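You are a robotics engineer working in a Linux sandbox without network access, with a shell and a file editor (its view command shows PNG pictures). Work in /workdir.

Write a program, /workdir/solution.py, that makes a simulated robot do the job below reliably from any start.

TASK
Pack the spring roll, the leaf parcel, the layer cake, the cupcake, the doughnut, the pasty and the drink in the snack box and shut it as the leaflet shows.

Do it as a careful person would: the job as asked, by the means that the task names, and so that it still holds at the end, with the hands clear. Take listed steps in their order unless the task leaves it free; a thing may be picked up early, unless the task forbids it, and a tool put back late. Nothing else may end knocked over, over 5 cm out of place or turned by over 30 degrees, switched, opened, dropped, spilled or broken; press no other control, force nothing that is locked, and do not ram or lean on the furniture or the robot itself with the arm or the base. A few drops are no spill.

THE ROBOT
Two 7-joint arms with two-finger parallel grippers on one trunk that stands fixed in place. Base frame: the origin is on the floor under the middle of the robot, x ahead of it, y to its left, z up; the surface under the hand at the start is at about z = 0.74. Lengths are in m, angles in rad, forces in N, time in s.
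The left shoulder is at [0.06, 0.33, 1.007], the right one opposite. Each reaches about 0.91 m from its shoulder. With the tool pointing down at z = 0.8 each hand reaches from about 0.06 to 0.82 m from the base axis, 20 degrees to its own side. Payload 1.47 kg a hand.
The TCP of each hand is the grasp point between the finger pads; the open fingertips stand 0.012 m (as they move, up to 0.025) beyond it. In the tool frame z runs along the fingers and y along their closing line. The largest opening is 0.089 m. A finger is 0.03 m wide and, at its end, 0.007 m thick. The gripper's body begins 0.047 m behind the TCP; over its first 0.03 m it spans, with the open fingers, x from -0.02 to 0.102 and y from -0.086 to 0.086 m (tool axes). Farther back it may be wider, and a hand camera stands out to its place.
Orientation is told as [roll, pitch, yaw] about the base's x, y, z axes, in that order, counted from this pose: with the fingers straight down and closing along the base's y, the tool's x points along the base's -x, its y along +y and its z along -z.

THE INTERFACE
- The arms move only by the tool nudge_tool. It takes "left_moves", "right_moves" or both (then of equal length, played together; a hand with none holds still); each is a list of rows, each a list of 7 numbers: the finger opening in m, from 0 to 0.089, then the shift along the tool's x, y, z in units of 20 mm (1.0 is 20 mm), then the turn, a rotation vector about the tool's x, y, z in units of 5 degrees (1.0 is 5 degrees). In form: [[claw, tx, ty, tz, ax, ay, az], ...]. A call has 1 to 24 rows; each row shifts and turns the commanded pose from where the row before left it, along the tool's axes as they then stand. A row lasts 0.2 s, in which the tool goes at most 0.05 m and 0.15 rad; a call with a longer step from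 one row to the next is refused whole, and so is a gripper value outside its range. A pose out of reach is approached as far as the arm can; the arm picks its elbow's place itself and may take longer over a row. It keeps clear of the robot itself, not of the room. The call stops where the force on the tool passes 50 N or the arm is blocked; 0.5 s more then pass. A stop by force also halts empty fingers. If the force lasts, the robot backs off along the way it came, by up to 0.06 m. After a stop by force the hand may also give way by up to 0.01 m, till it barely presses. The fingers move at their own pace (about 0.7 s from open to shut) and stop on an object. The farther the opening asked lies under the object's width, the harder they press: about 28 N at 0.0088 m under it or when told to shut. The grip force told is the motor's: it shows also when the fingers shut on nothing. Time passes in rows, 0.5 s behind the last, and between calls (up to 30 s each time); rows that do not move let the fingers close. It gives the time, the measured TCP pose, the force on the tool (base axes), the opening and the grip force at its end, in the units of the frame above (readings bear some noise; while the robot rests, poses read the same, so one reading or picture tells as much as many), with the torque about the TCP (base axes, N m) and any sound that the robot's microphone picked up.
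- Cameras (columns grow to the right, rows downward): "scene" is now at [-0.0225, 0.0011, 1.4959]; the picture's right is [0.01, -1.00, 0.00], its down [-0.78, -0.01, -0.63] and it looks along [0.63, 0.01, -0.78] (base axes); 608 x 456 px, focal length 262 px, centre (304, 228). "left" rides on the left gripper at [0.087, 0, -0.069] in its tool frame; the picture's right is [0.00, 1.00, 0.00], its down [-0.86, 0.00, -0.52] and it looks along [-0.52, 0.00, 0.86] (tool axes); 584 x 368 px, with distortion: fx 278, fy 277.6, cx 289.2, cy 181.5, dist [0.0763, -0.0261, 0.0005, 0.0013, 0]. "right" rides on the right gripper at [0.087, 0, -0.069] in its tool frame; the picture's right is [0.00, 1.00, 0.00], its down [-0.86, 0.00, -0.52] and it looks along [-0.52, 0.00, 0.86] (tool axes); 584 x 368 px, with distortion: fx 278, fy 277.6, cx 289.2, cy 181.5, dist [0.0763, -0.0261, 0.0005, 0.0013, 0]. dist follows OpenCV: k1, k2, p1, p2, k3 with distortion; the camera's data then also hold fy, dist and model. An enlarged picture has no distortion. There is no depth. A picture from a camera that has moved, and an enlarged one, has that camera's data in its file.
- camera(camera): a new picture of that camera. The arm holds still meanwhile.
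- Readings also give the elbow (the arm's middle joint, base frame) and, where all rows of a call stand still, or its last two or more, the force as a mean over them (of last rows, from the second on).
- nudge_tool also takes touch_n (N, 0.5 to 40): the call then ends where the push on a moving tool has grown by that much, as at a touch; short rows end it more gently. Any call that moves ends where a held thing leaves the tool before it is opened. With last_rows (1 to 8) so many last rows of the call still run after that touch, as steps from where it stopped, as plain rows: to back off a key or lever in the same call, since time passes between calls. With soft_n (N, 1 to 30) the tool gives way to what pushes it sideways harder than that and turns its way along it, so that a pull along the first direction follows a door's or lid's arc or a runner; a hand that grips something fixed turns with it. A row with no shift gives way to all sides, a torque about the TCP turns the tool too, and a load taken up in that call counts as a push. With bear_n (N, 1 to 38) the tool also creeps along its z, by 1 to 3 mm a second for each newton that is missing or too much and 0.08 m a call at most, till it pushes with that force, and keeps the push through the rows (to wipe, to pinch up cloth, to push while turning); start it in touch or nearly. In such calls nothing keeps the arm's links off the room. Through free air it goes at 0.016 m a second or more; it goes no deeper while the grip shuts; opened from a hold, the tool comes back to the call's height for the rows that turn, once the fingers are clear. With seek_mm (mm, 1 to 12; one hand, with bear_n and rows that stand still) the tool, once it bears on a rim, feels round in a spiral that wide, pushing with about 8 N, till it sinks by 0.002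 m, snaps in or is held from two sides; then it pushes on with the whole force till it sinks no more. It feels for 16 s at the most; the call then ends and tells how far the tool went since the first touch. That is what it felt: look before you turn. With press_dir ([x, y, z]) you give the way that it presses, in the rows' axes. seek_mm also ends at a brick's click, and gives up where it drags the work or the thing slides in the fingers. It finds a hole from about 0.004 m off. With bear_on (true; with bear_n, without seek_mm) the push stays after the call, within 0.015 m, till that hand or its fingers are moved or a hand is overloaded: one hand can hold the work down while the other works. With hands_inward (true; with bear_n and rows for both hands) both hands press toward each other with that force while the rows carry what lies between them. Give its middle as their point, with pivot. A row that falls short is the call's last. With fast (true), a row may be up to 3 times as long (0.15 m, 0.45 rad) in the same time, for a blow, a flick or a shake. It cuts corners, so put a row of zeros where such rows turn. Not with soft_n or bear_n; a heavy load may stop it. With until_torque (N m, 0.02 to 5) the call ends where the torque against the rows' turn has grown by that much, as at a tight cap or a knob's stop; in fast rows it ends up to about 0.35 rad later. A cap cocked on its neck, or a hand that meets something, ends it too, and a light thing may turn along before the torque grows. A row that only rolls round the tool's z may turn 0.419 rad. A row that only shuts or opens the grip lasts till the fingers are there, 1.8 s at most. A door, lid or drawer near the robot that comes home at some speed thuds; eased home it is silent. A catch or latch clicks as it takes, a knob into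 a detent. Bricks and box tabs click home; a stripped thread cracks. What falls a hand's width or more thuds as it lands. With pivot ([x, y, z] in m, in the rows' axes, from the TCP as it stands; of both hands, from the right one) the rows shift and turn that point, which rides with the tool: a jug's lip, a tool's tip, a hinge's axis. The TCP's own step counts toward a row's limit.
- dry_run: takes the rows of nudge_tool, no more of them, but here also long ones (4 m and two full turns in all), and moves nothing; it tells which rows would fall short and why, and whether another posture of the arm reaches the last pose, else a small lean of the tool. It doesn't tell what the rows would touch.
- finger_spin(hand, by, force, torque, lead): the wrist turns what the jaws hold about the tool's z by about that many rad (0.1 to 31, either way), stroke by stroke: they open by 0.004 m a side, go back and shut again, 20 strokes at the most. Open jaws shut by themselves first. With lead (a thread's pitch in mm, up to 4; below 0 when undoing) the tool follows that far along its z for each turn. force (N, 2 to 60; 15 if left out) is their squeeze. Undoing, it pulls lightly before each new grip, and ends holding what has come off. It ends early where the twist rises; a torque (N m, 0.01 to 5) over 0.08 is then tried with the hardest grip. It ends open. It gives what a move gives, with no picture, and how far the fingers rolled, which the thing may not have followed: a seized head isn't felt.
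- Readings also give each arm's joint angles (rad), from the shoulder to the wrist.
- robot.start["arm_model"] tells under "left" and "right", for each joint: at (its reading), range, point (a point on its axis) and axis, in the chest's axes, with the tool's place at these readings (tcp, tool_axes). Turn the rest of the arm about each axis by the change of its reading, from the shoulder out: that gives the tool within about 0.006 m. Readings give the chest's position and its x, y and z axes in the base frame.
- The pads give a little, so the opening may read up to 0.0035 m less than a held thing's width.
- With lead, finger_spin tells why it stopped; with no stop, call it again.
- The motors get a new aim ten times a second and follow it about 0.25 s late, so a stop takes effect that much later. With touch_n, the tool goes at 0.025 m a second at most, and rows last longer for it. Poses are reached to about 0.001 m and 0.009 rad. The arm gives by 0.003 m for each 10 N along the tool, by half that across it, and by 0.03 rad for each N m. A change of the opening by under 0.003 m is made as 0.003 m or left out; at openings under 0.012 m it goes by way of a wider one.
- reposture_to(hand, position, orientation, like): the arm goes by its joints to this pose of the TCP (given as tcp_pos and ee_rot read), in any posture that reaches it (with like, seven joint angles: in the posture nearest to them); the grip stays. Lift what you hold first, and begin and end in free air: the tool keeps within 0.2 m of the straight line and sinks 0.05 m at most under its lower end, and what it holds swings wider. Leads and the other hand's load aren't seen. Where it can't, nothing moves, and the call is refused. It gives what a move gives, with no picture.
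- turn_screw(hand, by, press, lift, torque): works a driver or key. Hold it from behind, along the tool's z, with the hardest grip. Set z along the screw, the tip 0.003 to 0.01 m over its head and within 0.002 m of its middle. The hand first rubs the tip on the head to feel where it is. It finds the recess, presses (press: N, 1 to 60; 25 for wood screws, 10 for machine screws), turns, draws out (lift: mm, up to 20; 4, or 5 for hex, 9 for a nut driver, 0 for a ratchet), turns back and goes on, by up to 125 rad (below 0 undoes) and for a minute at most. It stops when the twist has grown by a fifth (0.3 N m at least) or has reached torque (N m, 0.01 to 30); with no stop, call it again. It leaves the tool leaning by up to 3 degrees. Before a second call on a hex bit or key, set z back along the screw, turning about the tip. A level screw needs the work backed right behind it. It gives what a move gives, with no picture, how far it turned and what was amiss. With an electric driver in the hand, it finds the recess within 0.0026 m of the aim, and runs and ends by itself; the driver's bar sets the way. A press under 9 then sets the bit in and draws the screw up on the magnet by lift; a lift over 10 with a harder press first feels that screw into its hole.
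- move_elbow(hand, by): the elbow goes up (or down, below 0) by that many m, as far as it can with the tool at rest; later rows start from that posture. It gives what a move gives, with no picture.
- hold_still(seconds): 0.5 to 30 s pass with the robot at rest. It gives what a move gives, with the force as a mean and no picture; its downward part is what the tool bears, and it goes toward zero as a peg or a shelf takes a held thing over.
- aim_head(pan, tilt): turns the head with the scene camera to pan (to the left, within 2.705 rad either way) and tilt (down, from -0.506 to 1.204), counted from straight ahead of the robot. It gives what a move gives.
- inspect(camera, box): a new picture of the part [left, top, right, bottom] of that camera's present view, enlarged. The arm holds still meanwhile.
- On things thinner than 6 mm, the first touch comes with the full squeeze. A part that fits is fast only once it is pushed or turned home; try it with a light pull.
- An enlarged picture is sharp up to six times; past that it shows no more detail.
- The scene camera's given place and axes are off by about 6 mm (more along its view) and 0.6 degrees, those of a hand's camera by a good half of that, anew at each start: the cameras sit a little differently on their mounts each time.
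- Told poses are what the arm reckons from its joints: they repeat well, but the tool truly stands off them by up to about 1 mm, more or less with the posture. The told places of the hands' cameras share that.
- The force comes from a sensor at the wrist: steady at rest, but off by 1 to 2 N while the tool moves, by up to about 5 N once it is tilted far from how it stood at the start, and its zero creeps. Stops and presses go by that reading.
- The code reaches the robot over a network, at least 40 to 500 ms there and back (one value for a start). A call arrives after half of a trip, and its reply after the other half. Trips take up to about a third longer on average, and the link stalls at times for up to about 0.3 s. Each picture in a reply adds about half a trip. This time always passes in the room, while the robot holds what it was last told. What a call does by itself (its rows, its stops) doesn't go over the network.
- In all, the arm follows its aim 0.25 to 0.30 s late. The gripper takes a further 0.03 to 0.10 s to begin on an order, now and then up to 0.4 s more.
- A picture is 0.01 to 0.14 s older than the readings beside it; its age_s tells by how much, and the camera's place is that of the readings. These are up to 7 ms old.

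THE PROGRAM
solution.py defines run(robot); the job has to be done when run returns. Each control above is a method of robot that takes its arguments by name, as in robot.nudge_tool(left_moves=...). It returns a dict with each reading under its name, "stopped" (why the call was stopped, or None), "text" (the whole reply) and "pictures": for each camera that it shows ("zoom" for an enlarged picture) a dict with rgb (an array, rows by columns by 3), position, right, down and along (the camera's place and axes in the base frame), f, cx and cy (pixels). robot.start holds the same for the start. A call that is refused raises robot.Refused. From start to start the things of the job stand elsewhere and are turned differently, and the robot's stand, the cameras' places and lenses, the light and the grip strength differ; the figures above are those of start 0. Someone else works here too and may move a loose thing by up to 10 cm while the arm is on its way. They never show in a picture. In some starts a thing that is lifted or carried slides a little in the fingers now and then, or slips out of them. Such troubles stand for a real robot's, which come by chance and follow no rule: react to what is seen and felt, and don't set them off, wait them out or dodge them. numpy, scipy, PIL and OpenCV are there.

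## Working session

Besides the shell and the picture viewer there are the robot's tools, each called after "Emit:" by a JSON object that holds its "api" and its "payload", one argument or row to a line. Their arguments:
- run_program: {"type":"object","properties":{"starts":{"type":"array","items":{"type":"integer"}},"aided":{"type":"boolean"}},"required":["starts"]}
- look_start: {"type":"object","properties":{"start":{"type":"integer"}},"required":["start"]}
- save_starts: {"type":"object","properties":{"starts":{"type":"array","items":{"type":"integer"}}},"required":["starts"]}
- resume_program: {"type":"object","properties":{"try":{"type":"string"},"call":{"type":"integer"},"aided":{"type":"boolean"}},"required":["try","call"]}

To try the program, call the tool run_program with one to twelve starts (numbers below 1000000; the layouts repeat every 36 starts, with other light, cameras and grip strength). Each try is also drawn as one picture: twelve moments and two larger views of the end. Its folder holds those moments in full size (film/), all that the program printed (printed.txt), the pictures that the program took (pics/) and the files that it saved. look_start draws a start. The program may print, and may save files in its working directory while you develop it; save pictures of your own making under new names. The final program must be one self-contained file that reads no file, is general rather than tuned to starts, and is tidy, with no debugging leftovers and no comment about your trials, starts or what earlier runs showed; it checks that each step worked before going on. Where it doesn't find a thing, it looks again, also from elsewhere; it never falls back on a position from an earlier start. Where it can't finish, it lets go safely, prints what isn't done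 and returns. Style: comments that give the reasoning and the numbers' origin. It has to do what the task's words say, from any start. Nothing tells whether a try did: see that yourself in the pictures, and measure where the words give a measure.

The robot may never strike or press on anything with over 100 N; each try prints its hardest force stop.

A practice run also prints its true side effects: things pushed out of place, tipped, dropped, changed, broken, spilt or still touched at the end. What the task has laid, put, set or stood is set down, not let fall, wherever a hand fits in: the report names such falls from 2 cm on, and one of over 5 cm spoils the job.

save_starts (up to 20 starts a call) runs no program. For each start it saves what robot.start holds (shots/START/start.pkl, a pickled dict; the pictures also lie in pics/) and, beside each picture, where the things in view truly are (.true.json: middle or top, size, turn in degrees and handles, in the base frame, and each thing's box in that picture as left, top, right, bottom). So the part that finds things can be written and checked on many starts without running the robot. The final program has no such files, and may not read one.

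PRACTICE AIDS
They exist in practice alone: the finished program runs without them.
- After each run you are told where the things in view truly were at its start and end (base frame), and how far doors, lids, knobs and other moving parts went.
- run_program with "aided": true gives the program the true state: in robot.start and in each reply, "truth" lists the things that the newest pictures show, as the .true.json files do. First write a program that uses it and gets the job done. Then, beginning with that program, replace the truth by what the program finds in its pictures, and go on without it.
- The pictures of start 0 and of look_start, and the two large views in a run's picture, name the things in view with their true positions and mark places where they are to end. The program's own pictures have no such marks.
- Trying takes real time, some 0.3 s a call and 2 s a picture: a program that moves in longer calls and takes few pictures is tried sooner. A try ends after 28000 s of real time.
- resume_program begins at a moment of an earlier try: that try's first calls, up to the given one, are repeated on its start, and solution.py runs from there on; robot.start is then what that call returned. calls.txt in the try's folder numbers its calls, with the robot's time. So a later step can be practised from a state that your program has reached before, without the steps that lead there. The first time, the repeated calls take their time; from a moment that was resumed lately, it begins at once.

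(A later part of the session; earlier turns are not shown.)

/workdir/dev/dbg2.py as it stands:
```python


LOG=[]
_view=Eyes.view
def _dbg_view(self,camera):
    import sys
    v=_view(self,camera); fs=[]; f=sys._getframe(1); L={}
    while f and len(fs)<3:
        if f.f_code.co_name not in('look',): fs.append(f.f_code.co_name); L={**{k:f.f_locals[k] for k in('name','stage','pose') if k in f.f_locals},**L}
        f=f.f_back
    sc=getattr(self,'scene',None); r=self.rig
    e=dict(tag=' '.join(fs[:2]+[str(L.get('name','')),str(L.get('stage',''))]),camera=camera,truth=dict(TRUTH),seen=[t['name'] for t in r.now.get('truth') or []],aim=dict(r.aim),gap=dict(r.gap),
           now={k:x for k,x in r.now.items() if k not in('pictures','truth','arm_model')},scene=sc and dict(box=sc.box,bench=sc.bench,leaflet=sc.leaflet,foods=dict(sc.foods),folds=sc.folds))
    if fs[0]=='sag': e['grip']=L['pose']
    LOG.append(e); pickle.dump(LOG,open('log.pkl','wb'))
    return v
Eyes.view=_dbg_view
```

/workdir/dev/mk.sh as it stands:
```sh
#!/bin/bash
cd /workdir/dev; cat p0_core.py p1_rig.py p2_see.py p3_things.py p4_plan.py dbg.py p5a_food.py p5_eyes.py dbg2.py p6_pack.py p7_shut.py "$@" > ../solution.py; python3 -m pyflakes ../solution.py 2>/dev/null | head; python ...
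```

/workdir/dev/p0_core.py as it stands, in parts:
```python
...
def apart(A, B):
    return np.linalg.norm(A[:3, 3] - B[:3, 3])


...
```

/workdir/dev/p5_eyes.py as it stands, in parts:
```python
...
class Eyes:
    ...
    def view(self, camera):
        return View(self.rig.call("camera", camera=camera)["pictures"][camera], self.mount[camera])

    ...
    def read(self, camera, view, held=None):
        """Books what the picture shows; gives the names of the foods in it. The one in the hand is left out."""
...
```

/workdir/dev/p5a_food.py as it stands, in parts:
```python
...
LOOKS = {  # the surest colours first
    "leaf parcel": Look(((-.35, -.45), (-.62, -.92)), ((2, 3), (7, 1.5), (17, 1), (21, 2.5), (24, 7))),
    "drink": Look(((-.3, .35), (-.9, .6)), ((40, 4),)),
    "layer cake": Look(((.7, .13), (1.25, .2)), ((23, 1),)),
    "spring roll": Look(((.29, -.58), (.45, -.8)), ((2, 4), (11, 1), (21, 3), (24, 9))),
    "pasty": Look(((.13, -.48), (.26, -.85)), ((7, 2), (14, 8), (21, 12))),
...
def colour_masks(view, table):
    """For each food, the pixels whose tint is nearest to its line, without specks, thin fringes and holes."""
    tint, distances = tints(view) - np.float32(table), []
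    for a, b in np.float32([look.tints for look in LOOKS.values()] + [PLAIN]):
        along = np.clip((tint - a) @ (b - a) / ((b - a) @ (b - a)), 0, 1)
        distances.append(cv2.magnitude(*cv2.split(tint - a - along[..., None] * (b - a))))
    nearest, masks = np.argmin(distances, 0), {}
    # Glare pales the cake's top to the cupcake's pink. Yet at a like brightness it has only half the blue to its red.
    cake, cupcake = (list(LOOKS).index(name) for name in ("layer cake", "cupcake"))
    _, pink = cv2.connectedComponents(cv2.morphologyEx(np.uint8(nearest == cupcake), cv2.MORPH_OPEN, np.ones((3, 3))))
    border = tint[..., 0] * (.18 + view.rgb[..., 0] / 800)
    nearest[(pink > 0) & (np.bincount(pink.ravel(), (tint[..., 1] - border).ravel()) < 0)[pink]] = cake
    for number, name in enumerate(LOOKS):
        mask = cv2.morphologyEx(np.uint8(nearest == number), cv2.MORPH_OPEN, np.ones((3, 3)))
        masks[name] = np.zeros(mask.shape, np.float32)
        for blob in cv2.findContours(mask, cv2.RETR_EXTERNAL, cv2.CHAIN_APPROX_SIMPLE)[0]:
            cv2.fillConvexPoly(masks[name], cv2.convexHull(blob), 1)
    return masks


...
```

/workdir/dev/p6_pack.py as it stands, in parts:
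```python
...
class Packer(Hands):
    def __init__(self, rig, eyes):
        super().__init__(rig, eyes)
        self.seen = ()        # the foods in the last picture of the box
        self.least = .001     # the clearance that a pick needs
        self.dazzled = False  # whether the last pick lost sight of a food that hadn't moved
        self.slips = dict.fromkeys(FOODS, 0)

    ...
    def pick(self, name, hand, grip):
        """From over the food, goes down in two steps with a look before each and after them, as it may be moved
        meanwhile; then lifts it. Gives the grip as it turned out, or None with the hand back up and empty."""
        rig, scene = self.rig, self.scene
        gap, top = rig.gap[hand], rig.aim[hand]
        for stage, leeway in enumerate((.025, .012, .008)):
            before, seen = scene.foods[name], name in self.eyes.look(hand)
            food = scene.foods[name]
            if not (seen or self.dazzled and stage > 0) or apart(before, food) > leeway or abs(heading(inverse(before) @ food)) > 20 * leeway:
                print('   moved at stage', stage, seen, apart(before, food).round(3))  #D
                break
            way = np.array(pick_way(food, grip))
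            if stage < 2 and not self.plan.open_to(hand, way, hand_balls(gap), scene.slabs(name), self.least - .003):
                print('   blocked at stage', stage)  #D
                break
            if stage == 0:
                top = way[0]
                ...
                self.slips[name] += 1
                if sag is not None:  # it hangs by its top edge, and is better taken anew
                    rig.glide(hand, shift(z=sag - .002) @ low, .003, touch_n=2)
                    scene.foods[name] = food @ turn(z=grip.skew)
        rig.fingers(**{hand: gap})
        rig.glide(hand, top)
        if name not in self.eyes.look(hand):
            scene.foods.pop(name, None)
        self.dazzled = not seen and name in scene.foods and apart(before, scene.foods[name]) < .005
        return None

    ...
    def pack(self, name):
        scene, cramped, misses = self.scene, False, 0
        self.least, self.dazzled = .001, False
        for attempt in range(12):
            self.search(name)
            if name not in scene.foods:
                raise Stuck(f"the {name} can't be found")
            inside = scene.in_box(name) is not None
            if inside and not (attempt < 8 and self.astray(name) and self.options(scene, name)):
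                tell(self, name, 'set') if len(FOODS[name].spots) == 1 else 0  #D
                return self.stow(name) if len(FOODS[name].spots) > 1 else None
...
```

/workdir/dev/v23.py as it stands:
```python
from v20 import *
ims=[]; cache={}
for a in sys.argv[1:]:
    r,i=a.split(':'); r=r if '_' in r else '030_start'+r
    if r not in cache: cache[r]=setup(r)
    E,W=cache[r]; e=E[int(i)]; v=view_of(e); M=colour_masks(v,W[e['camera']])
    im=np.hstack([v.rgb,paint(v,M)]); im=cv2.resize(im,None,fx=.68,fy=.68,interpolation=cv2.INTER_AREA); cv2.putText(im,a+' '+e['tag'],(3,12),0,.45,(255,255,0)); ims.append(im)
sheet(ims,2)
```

```bash
cd /workdir/dev; python3 - <<'E'
s=open('p5a_food.py').read()
s=s.replace('''    nearest, masks = np.argmin(distances, 0), {}
''','''    nearest, masks = np.argmin(distances, 0), {}
    nearest[view.rgb.max(2) < 12] = len(LOOKS)  # black has no tint
''').replace("border = tint[..., 0] * (.18 + view.rgb[..., 0] / 800)","border = .015 + tint[..., 0] * (.18 + view.rgb[..., 0] / 800)")
open('p5a_food.py','w').write(s)
s=open('p6_pack.py').read()
s=s.replace('''        self.dazzled = False  # whether the last pick lost sight of a food that hadn't moved
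''','''        self.unseen = None    # where the last pick lost sight of its food
''')
s=s.replace('''        gap, top = rig.gap[hand], rig.aim[hand]
''','''        gap, top = rig.gap[hand], rig.aim[hand]
        dazzled = self.unseen is not None and apart(self.unseen, scene.foods[name]) < .006  # it was there after all
''').replace("if not (seen or self.dazzled and stage > 0) or","if not (seen or dazzled) or")
s=s.replace('''        self.dazzled = not seen and name in scene.foods and apart(before, scene.foods[name]) < .005
''','''        self.unseen = None if seen else before
''').replace("self.least, self.dazzled = .001, False","self.least, self.unseen = .001, None")
open('p6_pack.py','w').write(s)
E
python3 v23.py 052_start54:70 052_start54:102 052_start47:31 052_start47:36; ./mk.sh
```

```text
(no output)
```

View /workdir/pics/a.png

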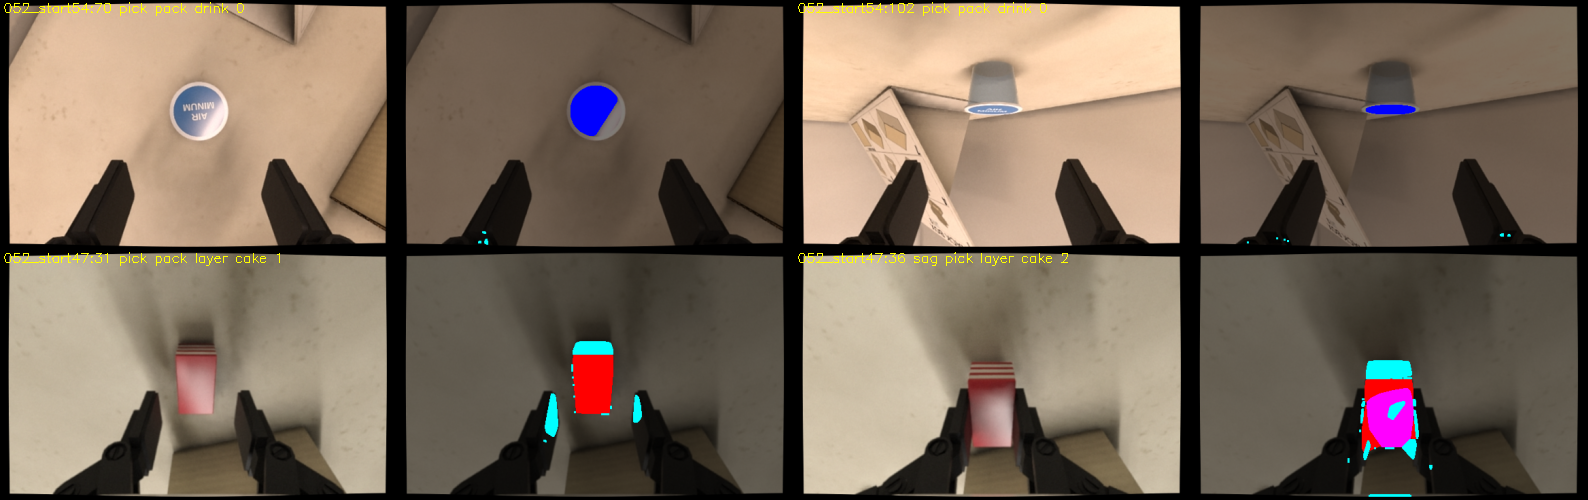

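```bash
cd /workdir/dev; ls; cat mk.sh; wc -l p*.py ../solution.py
```

```text
all.sh
all2.sh
data.py
dbg.py
dbg2.py
e0.py
e1.py
e10.py
e11.py
e12.py
e13.py
e14.py
e15.py
e16.py
e17.py
e18.py
e19.py
e2.py
e20.py
e21.py
e22.py
e3.py
e4.py
e5.py
e6.py
e7.py
e8.py
e9.py
fake.py
geo.py
kin0.py
l0.pkl
l1.pkl
lay.py
leaflets.pkl
lib0.py
lib1.py
mk.sh
o0.pkl
o1.pkl
o1.txt
o2.txt
old2_p6.py
old2_p7.py
old_p3.py
old_p6.py
old_p7.py
p0_core.py
p1_rig.py
p2_see.py
p3_things.py
p4_plan.py
p5_eyes.py
p5_eyes_aided.py
p5a_food.py
p6_pack.py
p6a_grasps.py
p7_shut.py
res.py
rims.pkl
rows.pkl
samples.pkl
st.py
state.py
t1.py
t10.py
t11.py
t12.py
t13.py
t14.py
t15.py
t16.py
t17.py
t18.py
t19.py
t2.py
t20.py
t21.py
t22.py
t23.py
t3.py
t4.py
t5.py
t6.py
t7.py
t8.py
t9.py
util.py
v1.py
v10.py
v11.py
v12.py
v13.py
v14.py
v15.py
v16.py
v17.py
v18.py
v19.py
v2.py
v20.py
v21.py
v22.py
v23.py
v24.py
v25.py
v26.py
v3.py
v4.py
v5.py
v6.py
v7.py
v8.py
v9.py
#!/bin/bash
cd /workdir/dev; cat p0_core.py p1_rig.py p2_see.py p3_things.py p4_plan.py dbg.py p5a_food.py p5_eyes.py dbg2.py p6_pack.py p7_shut.py "$@" > ../solution.py; python3 -m pyflakes ../solution.py 2>/dev/null | head; python3 -c "import ast;ast.parse(open('/workdir/solution.py').read())"
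   164 p0_core.py
    90 p1_rig.py
   109 p2_see.py
    72 p3_things.py
   193 p4_plan.py
   157 p5_eyes.py
    57 p5_eyes_aided.py
   100 p5a_food.py
   535 p6_pack.py
    19 p6a_grasps.py
   193 p7_shut.py
  1681 ../solution.py
  3370 total
```

```bash
cd /workdir/dev; cat p0_core.py p1_rig.py
```

```text
from collections import namedtuple
from copy import copy
from itertools import chain, islice, product

import cv2
import numpy as np
from scipy.optimize import least_squares
from scipy.spatial.transform import Rotation

DEG = np.pi / 180
HANDS = ("left", "right")
SIDE = {"left": 1, "right": -1}
OTHER = {"left": "right", "right": "left"}
TABLE = 0.74


# ---------------------------------------------------------------- poses (4 x 4 matrices, stackable)

def shift(x=0.0, y=0.0, z=0.0):
    T = np.eye(4)
    T[:3, 3] = x, y, z
    return T


def turn(x=0.0, y=0.0, z=0.0):
    """A turn by this rotation vector."""
    T = np.eye(4)
    T[:3, :3] = Rotation.from_rotvec([x, y, z]).as_matrix()
    return T


def inverse(T):
    return np.linalg.inv(T)


def apply(T, points):
    return np.asarray(points) @ np.swapaxes(T[..., :3, :3], -1, -2) + T[..., None, :3, 3]


def rotvec(T):
    return Rotation.from_matrix(T[..., :3, :3]).as_rotvec()


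def blend(A, B, s):
    """The pose at share s of the straight way from A to B."""
    T = A @ turn(*s * rotvec(inverse(A) @ B))
    T[:3, 3] = A[:3, 3] + s * (B[:3, 3] - A[:3, 3])
    return T


def heading(T):
    return np.arctan2(T[1, 0], T[0, 0])


def apart(A, B):
    return np.linalg.norm(A[:3, 3] - B[:3, 3])


def wrap(angle, period=2 * np.pi):
    return (angle + period / 2) % period - period / 2


DOWN = np.diag([-1.0, 1.0, -1.0, 1.0])  # fingers down, closing along y, camera toward the robot
CAMERA = shift(.087, 0, -.0693) @ turn(y=-np.arcsin(.5165)) @ turn(z=90 * DEG)  # in tool axes, as the task gives it


# ---------------------------------------------------------------- the robot's shape and joints

def tip_depth(gap):
    """How far the fingertips stand beyond the TCP: the fingers swing on links."""
    return np.interp(gap, [0, .03, .045, .06, .075, .089], [.024, .0248, .0233, .0208, .017, .012])


def hand_balls(gap):
    """Balls (x, y, z, radius; tool axes) that fill the gripper at this opening."""
    h, t = gap / 2, tip_depth(gap)
    a = np.interp(gap, [0, .03, .045, .06, .075, .089], [.85, .585, .45, .305, .155, 0])  # the links' swing
    knuckle = .035 + .053 * np.cos(a) - .021 * np.sin(a), -.091 + .053 * np.sin(a) + .021 * np.cos(a)
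    quarter = [(x, h + .0035, t - d, .0035) for x in (.004, .0125) for d in (.0035, .012)]
    quarter += [(.0125, h + .0035, t - .024, .0035), (.005, h + .007, t - .016, .007), (.009, h + .009, t - .032, .007),
                (.009, h + .011, t - .046, .007), (.008, h + .026, t - .061, .007), (.006, *knuckle, .008),
                (.006, (h + .026 + knuckle[0]) / 2, (t - .061 + knuckle[1]) / 2, .007),
                (.009, .031, -.068, .022), (.009, .031, -.115, .024)]
    balls = [(i * x, j * y, z, r) for x, y, z, r in quarter for i in (1, -1) for j in (1, -1)]
    balls += [(0, 0, -.077, .031), (.094, 0, -.084, .02), (.062, 0, -.11, .016), (-.04, 0, -.103, .025),
              (0, 0, -.16, .045), (0, 0, -.21, .047)]
    return np.array(balls)


class Arm:
    """One arm's joints as robot.start tells them. All methods take stacks of postures."""

    def __init__(self, model, chest, side):
        self.side = side
        self.at = np.array(model["at"])
        self.low, self.high = np.array(model["range"]).T
        self.point = np.array(model["point"]) + chest
        self.axis = np.array(model["axis"]) / np.linalg.norm(model["axis"], axis=1)[:, None]
        self.tool0 = shift(*(np.array(model["tcp"]) + chest))
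        self.tool0[:3, :3] = Rotation.from_matrix(np.transpose(model["tool_axes"])).as_matrix()
        self.twist = np.zeros((7, 4, 4))
        for S, p, a in zip(self.twist, self.point, self.axis):
            S[:3, :3], S[:3, 3] = np.cross(np.eye(3), a), np.cross(p, a)
        # Balls (link, centre, radius) along the upper arm, round the elbow and along the forearm.
        P, A = self.point, self.axis
        along = A[4] * np.sign(A[4] @ (P[4] - P[3]))
        self.balls = [(2, P[1] + s * (P[2] - P[1]), .06) for s in (.5, .8)]
        self.balls += [(3, P[3] + s * A[3], .055) for s in (-.065, 0, .065)]
        self.balls += [(4, P[4] - s * along, .05) for s in (0, .06, .12, .18, .24, .3)]
        self.balls += [(4, P[4] - s * along + b * A[5], .045) for s in (0, .07) for b in (-.05, .05)]
        self.balls += [(5, P[6] - .1 * self.tool0[:3, 2], .052)]

    def links(self, q):
        angle = (q - self.at)[..., None, None]
        T = np.eye(4) + np.sin(angle) * self.twist + (1 - np.cos(angle)) * (self.twist @ self.twist)
        for i in range(1, 7):
            T[..., i, :, :] = T[..., i - 1, :, :] @ T[..., i, :, :]
        return T

    def tool(self, q):
        return self.links(q)[..., 6, :, :] @ self.tool0

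    def follow(self, q, goal, steps=4, free=np.ones(7)):
        """Least joint motion from q to the tool pose goal, as the robot's own rows move.
        Gives the postures and whether each is on its goal and well inside the joints' ranges."""
        q = np.array(np.broadcast_to(q, goal.shape[:-2] + (7,)))
        for step in range(steps + 1):
            L = self.links(q)
            T = L[..., 6, :, :] @ self.tool0
            error = np.concatenate([goal[..., :3, 3] - T[..., :3, 3],
                                    rotvec(goal[..., :3, :3] @ np.swapaxes(T[..., :3, :3], -1, -2))], -1)
            if step == steps:
                break
            A = np.einsum("...kij,kj->...ki", L[..., :3, :3], self.axis)
            P = np.einsum("...kij,kj->...ki", L[..., :3, :3], self.point) + L[..., :3, 3]
            J = np.concatenate([np.cross(A, T[..., None, :3, 3] - P), A], -1) * free[:, None]
            dq = (J @ np.linalg.solve(np.swapaxes(J, -1, -2) @ J + 1e-5 * np.eye(6), error[..., None]))[..., 0]
            q += dq / np.maximum(1, np.abs(dq).max(-1, keepdims=True) / .5)
        return q, np.abs(error).max(-1) < 1e-3

    def sound(self, q):
        """Inside the joints' ranges, and the elbow bent enough that the tool can still go any way."""
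        return (np.minimum(q - self.low, self.high - q).min(-1) > .06) & (q[..., 3] > .72)

    def solve(self, goal, swivel):
        """Elbow-up postures for a stack of tool poses, with the third joint (the elbow's swivel) as given."""
        wrist = goal[:, :3, 3] - .247 * goal[:, :3, 2] - self.point[0]
        q = np.tile([0, .2, 0, 1.9, 0, 1.1, 0], (len(goal), 1))
        q[:, 0], q[:, 2] = np.arctan2(wrist[:, 1], wrist[:, 0]) * self.axis[0, 2], swivel
        free = np.array([1, 1, 0, 1, 1, 1, 1.])
        for _ in range(2):  # the last joint only rolls the tool: set it first, so that the wrist needn't flip
            rest = inverse(self.tool(q)) @ goal
            q[:, 6] += np.arctan2(rest[:, 1, 0] - rest[:, 0, 1], rest[:, 0, 0] + rest[:, 1, 1]) \
                * np.sign(self.axis[6] @ self.tool0[:3, 2])
            q, there = self.follow(q, goal, 6, free)
        q[:, [4, 6]] = wrap(q[:, [4, 6]])
        return q, there & self.sound(q)

    def shape(self, q, hand):
        """Centres and radii of the arm's balls and of hand (balls in tool axes)."""
        L = self.links(q)
        arm = [apply(L[..., link, :, :], [centre]) for link, centre, _ in self.balls]
        centres = np.concatenate(arm + [apply(L[..., 6, :, :] @ self.tool0, hand[:, :3])], -2)
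        return centres, np.r_[[b[2] for b in self.balls], hand[:, 3]]


class Rig:
    """The robot's calls, in terms of poses."""

    def __init__(self, robot):
        self.robot, self.now = robot, robot.start
        chest = np.array(robot.start["chest position"])
        self.arm = {h: Arm(robot.start["arm_model"][h], chest, SIDE[h]) for h in HANDS}
        self.aim = {h: self.pose(h) for h in HANDS}  # rows count from the commanded pose
        self.gap = {h: min(self.now[h + "_width"], .089) for h in HANDS}

    def pose(self, hand):
        T = shift(*self.now[hand + "_tcp_pos"])
        T[:3, :3] = Rotation.from_euler("xyz", self.now[hand + "_ee_rot"]).as_matrix()
        return T @ DOWN

    def joints(self, hand):
        return np.array(self.now[hand + "_joint angles"])

    def call(self, name, **arguments):
        reply = getattr(self.robot, name)(**arguments)
        self.now = {**self.now, **reply}
        return reply

    def arrived(self, reply, goals):
        """Books the commanded poses after a move and tells whether it ran to its end."""
        done = not reply["stopped"] and "out of reach" not in reply["text"]
        for hand, goal in goals.items():
            self.aim[hand] = goal if done else self.pose(hand)
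        return done

    def play(self, ways, **options):
        """ways: for each hand a list of (pose, opening), one a row."""
        for first in range(0, max(map(len, ways.values())), 24):
            moves, goals = {}, {}
            for hand, way in ways.items():
                rows, goals[hand] = [], self.aim[hand]
                for T, gap in way[first:first + 24]:
                    step = inverse(goals[hand]) @ T
                    rows.append([float(v) for v in (gap, *step[:3, 3] / .02, *rotvec(step) / (5 * DEG))])
                    goals[hand], self.gap[hand] = T, gap
                moves[hand + "_moves"] = rows
            if not self.arrived(self.call("nudge_tool", **moves, **options), goals):
                return False
        return True

    def line(self, start, goal, gap, step=.025):
        """Rows of a straight move; step is the way a row (0.2 s)."""
        count = max(np.linalg.norm(goal[:3, 3] - start[:3, 3]) / step,
                    np.linalg.norm(rotvec(inverse(start) @ goal)) / .12, 1)
        return [(blend(start, goal, s), gap) for s in np.linspace(0, 1, int(np.ceil(count)) + 1)[1:]]

    def follow(self, ways, **options):
        """Plays the rows to their end. A light hold flickers, and the call then ends as if the thing were lost:
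        the move goes on from the nearest row, and the next picture tells whether it is."""
        for _ in range(6):
            done = self.play(ways, **options)
            if done or "left the tool" not in self.now["text"]:
                break
            off = [[np.linalg.norm((T - self.aim[hand]) * [.1, .1, .1, 1]) for T, _ in way] for hand, way in ways.items()]
            ways = {hand: way[np.sum(off, 0).argmin():] for hand, way in ways.items()}
        return done

    def glide(self, hand, goal, step=.025, **options):
        return self.follow({hand: self.line(self.aim[hand], goal, self.gap[hand], step)}, **options)

    def fingers(self, **gaps):
        """Sets the openings. A call that tells of a loosened hold ends early, so it is given once more."""
        return any(self.play({h: [(self.aim[h], float(np.clip(gap, 0, .089)))] for h, gap in gaps.items()}) for _ in range(2))

    def grips(self, hand):
        """Whether the fingers press on something. In free air they read 0.3 N at most; single readings jump about."""
        return np.median([self.call("hold_still", seconds=.5)[hand + "_finger_force"] for _ in range(3)]) > .55

    def bears(self, hand):
        """The upward force on the resting hand."""
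        return self.call("hold_still", seconds=.5)[hand + "_force"][2]

    def swing(self, hand, q, goal=None, halvings=2):
        """Goes by the joints to posture q; goal is its exact tool pose. A long way that is refused is halved."""
        goal = self.arm[hand].tool(q) if goal is None else goal
        angles = Rotation.from_matrix((goal @ DOWN)[:3, :3]).as_euler("xyz")
        try:
            reply = self.call("reposture_to", hand=hand, position=goal[:3, 3].tolist(),
                              orientation=angles.tolist(), like=q.tolist())
        except self.robot.Refused:
            return halvings > 0 and self.swing(hand, (self.joints(hand) + q) / 2, None, halvings - 1) \
                and self.swing(hand, q, goal, halvings - 1)
        return self.arrived(reply, {hand: goal})
```

```bash
cd /workdir/dev; cat p2_see.py p3_things.py p4_plan.py
```

```text
# ---------------------------------------------------------------- pictures

class View:
    """A picture with its lens bend taken out, and the pose of its camera (x right, y down, z along)."""

    def __init__(self, picture, mount=np.eye(4)):
        self.rgb = np.ascontiguousarray(picture["rgb"])
        f = picture["f"]
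        self.K = np.array([[f, 0, picture["cx"] - .5], [0, picture.get("fy", f), picture["cy"] - .5], [0, 0, 1]])
        self.frame = np.ones(self.rgb.shape[:2], np.float32)  # 1 where there is picture
        if picture.get("dist") is not None:
            self.rgb, self.frame = (cv2.undistort(image, self.K, np.array(picture["dist"])) for image in (self.rgb, self.frame))
        self.frame = cv2.erode(self.frame, np.ones((5, 5)), borderValue=0)
        self.told = shift(*picture["position"])
        self.told[:3, :3] = np.transpose([picture["right"], picture["down"], picture["along"]])
        self.pose = self.told @ mount
        self.slopes = {}

    def project(self, points):
        """Columns and rows of these points; those behind the camera land far outside."""
        X = (points - self.pose[:3, 3]) @ self.pose[:3, :3]
        return (X @ self.K.T)[..., :2] / np.maximum(X[..., 2:], 1e-3)

    def on_level(self, pixels, z):
        rays = np.c_[pixels, np.ones(len(pixels))] @ (self.pose[:3, :3] @ inverse(self.K)).T
        return self.pose[:3, 3] + rays * (z - self.pose[2, 3]) / np.minimum(rays[:, 2:], -1e-3)

    def sample(self, image, points):
        """The values of a float image at a grid of points; 0 outside."""
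        return cv2.remap(image, self.project(points).astype(np.float32), None, cv2.INTER_LINEAR)

    def shows(self, points, slabs, grow=0.0, short=0.0):
        """Whether a grid of points lies in the picture, with no slab in the line of sight up to short before them."""
        clear = self.sample(self.frame, points) > .99
        rays = points - self.pose[:3, 3]
        end = 1 - short / np.linalg.norm(rays, axis=-1)
        for pose, half, _ in slabs:
            origin, ray = (self.pose[:3, 3] - pose[:3, 3]) @ pose[:3, :3], rays @ pose[:3, :3] + 1e-12
            middle, reach = -origin / ray, (half + grow) / np.abs(ray)
            clear &= np.maximum((middle - reach).max(-1), 0) > np.minimum((middle + reach).min(-1), end)
        return clear

    def edge_strength(self, pixels, normals, blur):
        """0 to 1: how sharply the brightness changes across the given lines, blur pixels round them."""
        if blur not in self.slopes:
            grey = cv2.GaussianBlur(np.log(self.rgb.mean(2, dtype=np.float32) + 12), (0, 0), .8)
            gx, gy = np.gradient(grey)[::-1]
            size = gx * gx + gy * gy + .02 ** 2  # 2 % a pixel is about the grain: weaker slopes fade out
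            tensor = np.dstack([gx * gx - gy * gy, 2 * gx * gy]) / size[..., None]  # by the doubled angle
            self.slopes[blur] = cv2.GaussianBlur(tensor * np.minimum(size, .15 ** 2)[..., None] ** .25 / .15 ** .5, (0, 0), blur)
        T = cv2.remap(self.slopes[blur], pixels.astype(np.float32), None, cv2.INTER_LINEAR)
        nx, ny = normals[..., 0], normals[..., 1]
        return (T[..., 0] * (nx * nx - ny * ny) + T[..., 1] * 2 * nx * ny) / (nx * nx + ny * ny + 1e-12)


def outline(*lines, spacing=.008):
    """Short pieces (N, 2, 3) along these chains of corners."""
    pieces = []
    for line in map(np.array, lines):
        for a, b in zip(line, line[1:]):
            points = np.linspace(a, b, max(2, round(np.linalg.norm(b - a) / spacing) + 1))
            pieces += list(zip(points, points[1:]))
    return np.array(pieces)


def edge_score(view, pieces, poses, size):
    """Mean edge strength along the pieces for each of the poses; size (m) is how far off an edge still counts."""
    points = apply(poses, pieces.reshape(-1, 3))
    ends = view.project(points).reshape(len(poses), -1, 2, 2)
    scale = view.K[0, 0] / np.linalg.norm(points[len(poses) // 2].mean(0) - view.pose[:3, 3])
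    along = ends[:, :, 1] - ends[:, :, 0]
    return view.edge_strength(ends.mean(2), along[..., ::-1] * [1, -1], max(.7, 2 ** round(np.log2(size * scale)))).mean(1)


def nudged(pose, steps):
    """The pose moved by each (shift, rotation vector) of steps, in its own axes."""
    T = np.tile(np.eye(4), (len(steps), 1, 1))
    T[:, :3, :3], T[:, :3, 3] = Rotation.from_rotvec(steps[:, 3:]).as_matrix(), steps[:, :3]
    return pose @ T


def fit_edges(view, pieces, pose, reach, step, finest=.0004, stay=0.0):
    """The pose at which the pieces lie best on the picture's edges, within reach (three shifts, three turns)
    of the given one: a grid search, then finer ones round its best places. Gives the pose and its score.
    stay (score a square metre) keeps it from drifting along edges that leave a direction open."""
    unit = np.r_[np.ones(3), np.ones(3) / np.abs(pieces[..., :2]).max()]
    free = np.array(reach) > 0

    def grid(counts, size):
        return np.stack(np.meshgrid(*[np.arange(-n, n + 1) for n in counts]), -1).reshape(-1, 6) * size * unit

    def worth(poses, size):
        return edge_score(view, pieces, poses, size / 2) - stay * np.square(poses[:, :3, 3] - pose[:3, 3]).sum(1)

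    poses = nudged(pose, grid(np.round(reach / unit / step), step))
    scores = np.concatenate([worth(part, step) for part in np.array_split(poses, len(poses) // 2000 + 1)])
    results = []
    for _ in range(4):
        best, size = poses[scores.argmax()], step
        scores[np.linalg.norm(poses[:, :3, 3] - best[:3, 3], axis=1) < 1.5 * step] = -1
        while size > finest:
            size /= 2
            near = nudged(best, grid(2 * free, size))
            score = worth(near, size)
            best = near[score.argmax()]
        results.append((best, score.max()))
    return max(results, key=lambda r: r[1])


# ---------------------------------------------------------------- the box and the leaflet
# Box axes: origin on the table under the floor's middle, x toward the lid's hinge, y to the left.
# The sizes are those of the card, taken from close pictures.

RIM = .071      # the walls' height
BACK = .074     # from the middle to the front wall and to the back wall, which carries the hinge
LID = .145      # from the hinge to the tuck flap's crease
FLAP = .065
CREASE = .0975  # from the middle to a wing's crease; the side walls stand from 0.101 to 0.106
WING = [(.0085, 0), (.022, .005), (.0355, .017), (.047, .035), (.0625, .063), (.0625, .118), (0, .14)]  # out, along lid


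def lid_frame(box, lid):
    """On the hinge, z along the lid; lid is 0 upright and 90 degrees shut."""
    return box @ shift(BACK, 0, RIM) @ turn(y=-lid)


def wing_frame(box, lid, fold, side):
    return lid_frame(box, lid) @ shift(y=side * CREASE) @ turn(z=side * fold)


def flap_frame(box, lid, fold):
    return lid_frame(box, lid) @ shift(z=LID) @ turn(y=-fold)


def both_sides(*lines):
    return [np.array(line) * [1, side, 1] for line in lines for side in (1, -1)]


SHARP_EDGES = outline(*both_sides(  # the tray's rim, corners and foot, and the wings' outline
    [(-.073, .014, RIM), (-.073, .105, RIM)], [(-BACK, .1055, RIM), (-BACK, .1055, 0), (-BACK, 0, 0)],
    [(-BACK, .1068, RIM), (BACK, .1068, RIM)], [(-BACK, .101, RIM), (BACK, .101, RIM)],
    [(-BACK, .1055, 0), (BACK, .1055, 0)], [(BACK, CREASE + s, RIM + t) for s, t in WING]))
BOX_EDGES = np.concatenate([SHARP_EDGES, outline(*both_sides(  # with the shaded creases inside, and the flap
    [(-.05, .1, .002), (.073, .1, .002), (.073, 0, .002)], [(.073, .1, .002), (.073, .1, RIM)],
    [(BACK, y, RIM + LID + z) for y, z in ((.093, 0), (.093, .044), (.087, .059), (.072, FLAP), (0, FLAP))]))])
# What a shut box shows from the front: a dark seam along each side of the lid, and the front wall's edges and thumb
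# notch. A wing that stays outside covers its seam, and a flap that stays outside covers the notch.
SHUT_SIGNS = [outline(*[[(-.07, side * y, RIM), (.07, side * y, RIM)] for y in (.0983, .1012)]) for side in (1, -1)] + [
    outline(*both_sides([(-BACK, .014, RIM), (-BACK, .1055, RIM), (-BACK, .1055, 0), (-BACK, 0, 0)])),
    outline([(-BACK, .0115 * np.cos(a), RIM - .0115 * np.sin(a)) for a in np.linspace(.3, np.pi - .3, 8)])]

LEAFLET = turn(y=30 * DEG)  # the board, 0.42 by 0.305, leans back; origin in the middle of its foot
LEAFLET_EDGES = outline(*[apply(LEAFLET, [(0, y, z) for y, z in line]) for line in (
    [(-.21, .004), (.21, .004), (.21, .304), (-.21, .304), (-.21, .004)],
    [(-.085, .016), (-.184, .016), (-.184, .085), (-.085, .085), (-.085, .016)],
    *([(-.201, z), (.201, z)] for z in (.1005, .187)), *([(y, .013), (y, .274)] for y in (-.067, .067)),
    *([(y + .052, .066), (y + .017, .092), (y - .052, .067), (y - .052, .042), (y - .018, .017), (y + .052, .044),
       (y + .052, .066)] for y in (0, .135)))], spacing=.012)


# ---------------------------------------------------------------- the food
# Sizes are from close pictures. tips: how high the fingertips stay while they hold it. squeeze: how far under
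# its width the fingers are sent; that gives 1 to 3 N (the first, third, fourth and fifth give 0.6 N a mm).
# spots: in box axes, where it is set down, then where it is pushed to. The gripper only fits over the
# middle of the box, so the first five are pushed out to the sides and the back; the last two fill the middle.
# shuns: a grip that is the last resort. A sideways lean bears on the stiff parcel's edges and loosens as it settles;
# the pasty's ends are pointed.

Food = namedtuple("Food", "length width height corner tips squeeze spots shuns", defaults=[None])
FOODS = {
    "spring roll": Food(.078, .032, .026, .008, .010, .0035, [(-.017, .018), (-.017, .073)]),
    "leaf parcel": Food(.070, .030, .025, .008, .010, .0009, [(.006, -.02), (.035, -.02), (.035, -.073)], "lean"),
    "layer cake": Food(.056, .030, .024, .002, .009, .0015, [(-.035, -.02), (-.035, -.073)]),
    "cupcake": Food(.048, .048, .038, .024, .009, .005, [(0, -.013), (.046, -.028)]),
    "doughnut": Food(.054, .054, .021, .027, .003, .0045, [(-.003, .009), (.043, .027)]),
    "pasty": Food(.072, .032, .021, .016, .006, .0014, [(-.026, .022)], "ends"),
    "drink": Food(.055, .055, .040, .0275, .027, .003, [(-.027, -.026)]),
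}
FLOOR = .002  # the top of the box's floor


# ---------------------------------------------------------------- keeping clear

class Stuck(Exception):
    """The job can't go on; the message says why."""


def slab(pose, low, high, corner=0.0):
    """A block between two corners in the axes of pose; its upright edges may be rounded."""
    return pose @ shift(*np.add(low, high) / 2), np.subtract(high, low) / 2, corner


def clearance(slabs, centres, radii):
    """The least distance between the balls (the last axis of centres) and the slabs."""
    least = np.inf
    for pose, half, corner in slabs:
        out = np.abs((centres - pose[:3, 3]) @ pose[:3, :3]) - half
        flat = np.hypot(np.maximum(out[..., 0] + corner, 0), np.maximum(out[..., 1] + corner, 0)) - corner
        least = np.minimum(least, (np.hypot(np.maximum(flat, 0), np.maximum(out[..., 2], 0)) - radii).min(-1))
    return least


def food_balls(food, pose):
    """Balls that fill a food lying at pose."""
    r, end = max(food.width, food.height) / 2, (food.length - food.width) / 2
    return np.c_[apply(pose, [(x, 0, food.height / 2) for x in (-end, 0, end)]), [r] * 3]


class Scene:
    """Where things were last seen."""

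    def __init__(self, box):
        self.bench = self.box = box
        self.leaflet = None
        self.foods = {}
        self.folds = 0.0, 0.0, 0.0  # of the lid, its wings and its flap

    def room(self):
        """The table, the wall at its right end and the other job's things on its left, each with a margin."""
        slabs = [slab(shift(z=TABLE), (-2, -2, -1), (2, 2, -.004)),
                 slab(self.bench, (-2, -1, -1), (2, -.55, 2)),
                 slab(self.bench, (-.4, .4, 0), (.5, 1.5, .09)), slab(self.bench, (.18, .46, 0), (.5, 1.5, .38))]
        if self.leaflet is None:  # until it has been measured, keep off the whole corner that it stands in
            return slabs + [slab(self.bench, (.11, -.6, 0), (.5, -.03, .29))]
        return slabs + [slab(self.leaflet @ LEAFLET, (-.005, -.215, 0), (.02, .215, .313))]

    def tray(self):
        return [slab(self.box, (x - .001, -.106, 0), (x + .001, .106, RIM)) for x in (-BACK, BACK)] \
            + [slab(self.box, (-BACK, y - .003, 0), (BACK, y + .003, RIM)) for y in (-.103, .103)]

    def lid(self):
        lid, wings, flap = self.folds
        return [slab(lid_frame(self.box, lid), (-.002, -.1, 0), (.002, .1, LID)),
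                slab(flap_frame(self.box, lid, flap), (-.002, -.093, 0), (.002, .093, FLAP))] \
            + [slab(wing_frame(self.box, lid, wings, side) @ shift(y=side * .031), (-.002, -.031, .01), (.002, .031, .14))
               for side in (1, -1)]

    def food_slabs(self, without=None):
        foods = [(FOODS[name], pose) for name, pose in self.foods.items() if name != without]
        return [slab(pose, (-f.length / 2, -f.width / 2, 0), (f.length / 2, f.width / 2, f.height), f.corner)
                for f, pose in foods]

    def slabs(self, without=None):
        return self.room() + self.tray() + self.lid() + self.food_slabs(without)

    def in_box(self, name):
        """The food's pose in box axes if it lies in the box, else None."""
        pose = inverse(self.box) @ self.foods.get(name, shift(9))
        return pose if abs(pose[0, 3]) < BACK and abs(pose[1, 3]) < .1 else None

    def move_box(self, box):
        """What is in the box goes with it."""
        self.foods = {name: pose if self.in_box(name) is None else box @ self.in_box(name)
                      for name, pose in self.foods.items()}
        self.box = box

    def with_box(self, box):
        """The scene as it would be with the box at another place."""
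        other = copy(self)
        other.move_box(box)
        return other


LEVERS = np.array([.5, .5, .3, .4, .2, .2, .1])  # about how far the hand goes for a radian of each joint


class Planner:
    """Finds postures and ways between them that touch nothing."""

    def __init__(self, rig):
        self.rig = rig

    def postures(self, hand, ways, balls, slabs, least=.001):
        """ways: (N, K) tool poses, each row to be passed on straight lines; balls: the hand and its load, which
        have to stay the distance least off the slabs.
        Gives for each way the best first posture and its cost, which is infinite where there is none."""
        arm = self.rig.arm[hand]
        best, costs = np.zeros((len(ways), 7)), np.full(len(ways), np.inf)
        spare = clearance(slabs, apply(ways, balls[:, :3]), balls[:, 3]).min(1)
        free = np.flatnonzero(spare > least)
        for swivel in (-.7, -.35, 0, .35, .7) if len(free) else ():
            first, good = arm.solve(ways[free, 0], swivel)
            q, strain = first, np.zeros(len(free))
            for k in range(ways.shape[1]):
                last, (q, there) = q, arm.follow(q, ways[free, k])
                centres, radii = arm.shape(q, balls[:0])
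                good &= there & arm.sound(q) & (clearance(slabs, centres, radii) > .015)
                # Fast joints mean a singular wrist; an elbow that swings inward nears the head and the other arm.
                strain = np.maximum(strain, np.abs(q - last).max(-1) + 5 * np.maximum(.24 - arm.side * centres[:, 3, 1], 0))
            cost = np.where(good, strain + .3 * abs(swivel) + .01 / (spare[free] - least + .002), np.inf)
            better = cost < costs[free]
            best[free[better]], costs[free[better]] = first[better], cost[better]
        return best, costs

    def open_to(self, hand, way, balls, slabs, least):
        """Whether the arm can pass these tool poses from where it is without a touch."""
        arm, q = self.rig.arm[hand], self.rig.joints(hand)
        for pose in way:
            q, there = arm.follow(q, pose)
            if not there or np.minimum(q - arm.low, arm.high - q).min() < .01 or clearance(slabs, *arm.shape(q, balls)) < least:
                return False
        return True

    def spare(self, hand, q, balls, slabs):
        """The clearance of postures q from the slabs and from the other arm."""
        other = OTHER[hand]
        centres, radii = self.rig.arm[hand].shape(q, balls)
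        theirs, sizes = self.rig.arm[other].shape(self.rig.joints(other), hand_balls(self.rig.gap[other]))
        apart = np.linalg.norm(centres[..., None, radii > .0075, :] - theirs[sizes > .0075, None], axis=-1) \
            - radii[radii > .0075] - sizes[sizes > .0075, None]
        return np.minimum(clearance(slabs, centres, radii), apart.min((-1, -2)) - .02)

    def routes(self, hand, q, balls, slabs, margin):
        """Lists of postures that lead to q with the joints moving evenly from one to the next. A swing is less
        exact than rows, so its clearance has to grow from that of the two ends up to margin, over 0.4 m."""
        arm, start = self.rig.arm[hand], self.rig.joints(hand)
        balls = np.r_[balls, [[.094, 0, -.084, .03]]]  # the camera's corners, which may sweep round
        ends = np.array([start, q])
        least = self.spare(hand, ends, balls, slabs) - .004

        def length(a, b):
            return np.linalg.norm((b - a) * LEVERS, axis=-1)

        def extend(a, b):
            """The last clear posture on the way from a to b, and whether that is b."""
            way = np.linspace(a, b, 3 + int(np.abs(b - a).max() / .08))
            need = np.minimum((least + margin * length(way[:, None], ends) / .4).min(1), margin)
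            clear = self.spare(hand, way, balls, slabs) > need
            return way[max(np.argmin(np.r_[clear, False]) - 1, 0)], clear.all()

        def shorten(route):
            if len(route) == 1:
                return []
            far = next(i for i in range(len(route) - 1, 0, -1) if i == 1 or extend(route[0], route[i])[1])
            return [route[far]] + shorten(route[far:])

        if extend(start, q)[1]:
            yield [q]
        # Else two trees grow from the ends, toward postures between them with the tool drawn up, back or aside.
        chance = np.random.default_rng(0)
        between = start + chance.choice([0, 0, .5, 1, 1], (900, 1)) * (q - start)
        poses = arm.tool(between)
        poses[:, :3, 3] += chance.uniform([-.35, -.35, 0], [.08, .35, .35], (900, 3)) * chance.choice([.15, .5, 1], (900, 1)) ** [1, 1, .2]
        stops, there = arm.follow(between, poses, 8)
        trees = [[[start]], [[q]]]
        for stop in stops[there & arm.sound(stops)]:
            branches = []
            for tree in trees:
                branch = tree[length(np.array([branch[-1] for branch in tree]), stop).argmin()]
                stop, met = extend(branch[-1], stop)
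                branches.append(branch + [stop])
                tree.append(branches[-1])
            if met:
                route = branches[0] + branches[1][-2::-1]
                yield shorten(route if route[0] is start else route[::-1])
            trees.reverse()

    def travel(self, hand, q, goal, balls, slabs):
        """Takes the hand to posture q (tool pose goal); the robot may refuse a way, then the next is tried."""
        for margin in (.04, .04, .025, .025):
            before = self.rig.joints(hand)
            found = self.routes(hand, q, balls, slabs, margin)
            routes = list(islice(found, 1))
            if routes and len(routes[0]) > 1:
                routes += islice(found, 6)
                routes.sort(key=lambda route: (np.linalg.norm(np.diff([before] + route, axis=0) * LEVERS, axis=1) + .1).sum())
            for route in chain(routes, islice(found, 6)):
                if all(self.rig.swing(hand, stop) for stop in route[:-1]) and self.rig.swing(hand, q, goal):
                    return True
                if np.abs(self.rig.joints(hand) - before).max() > .01:
                    break
        return False
```

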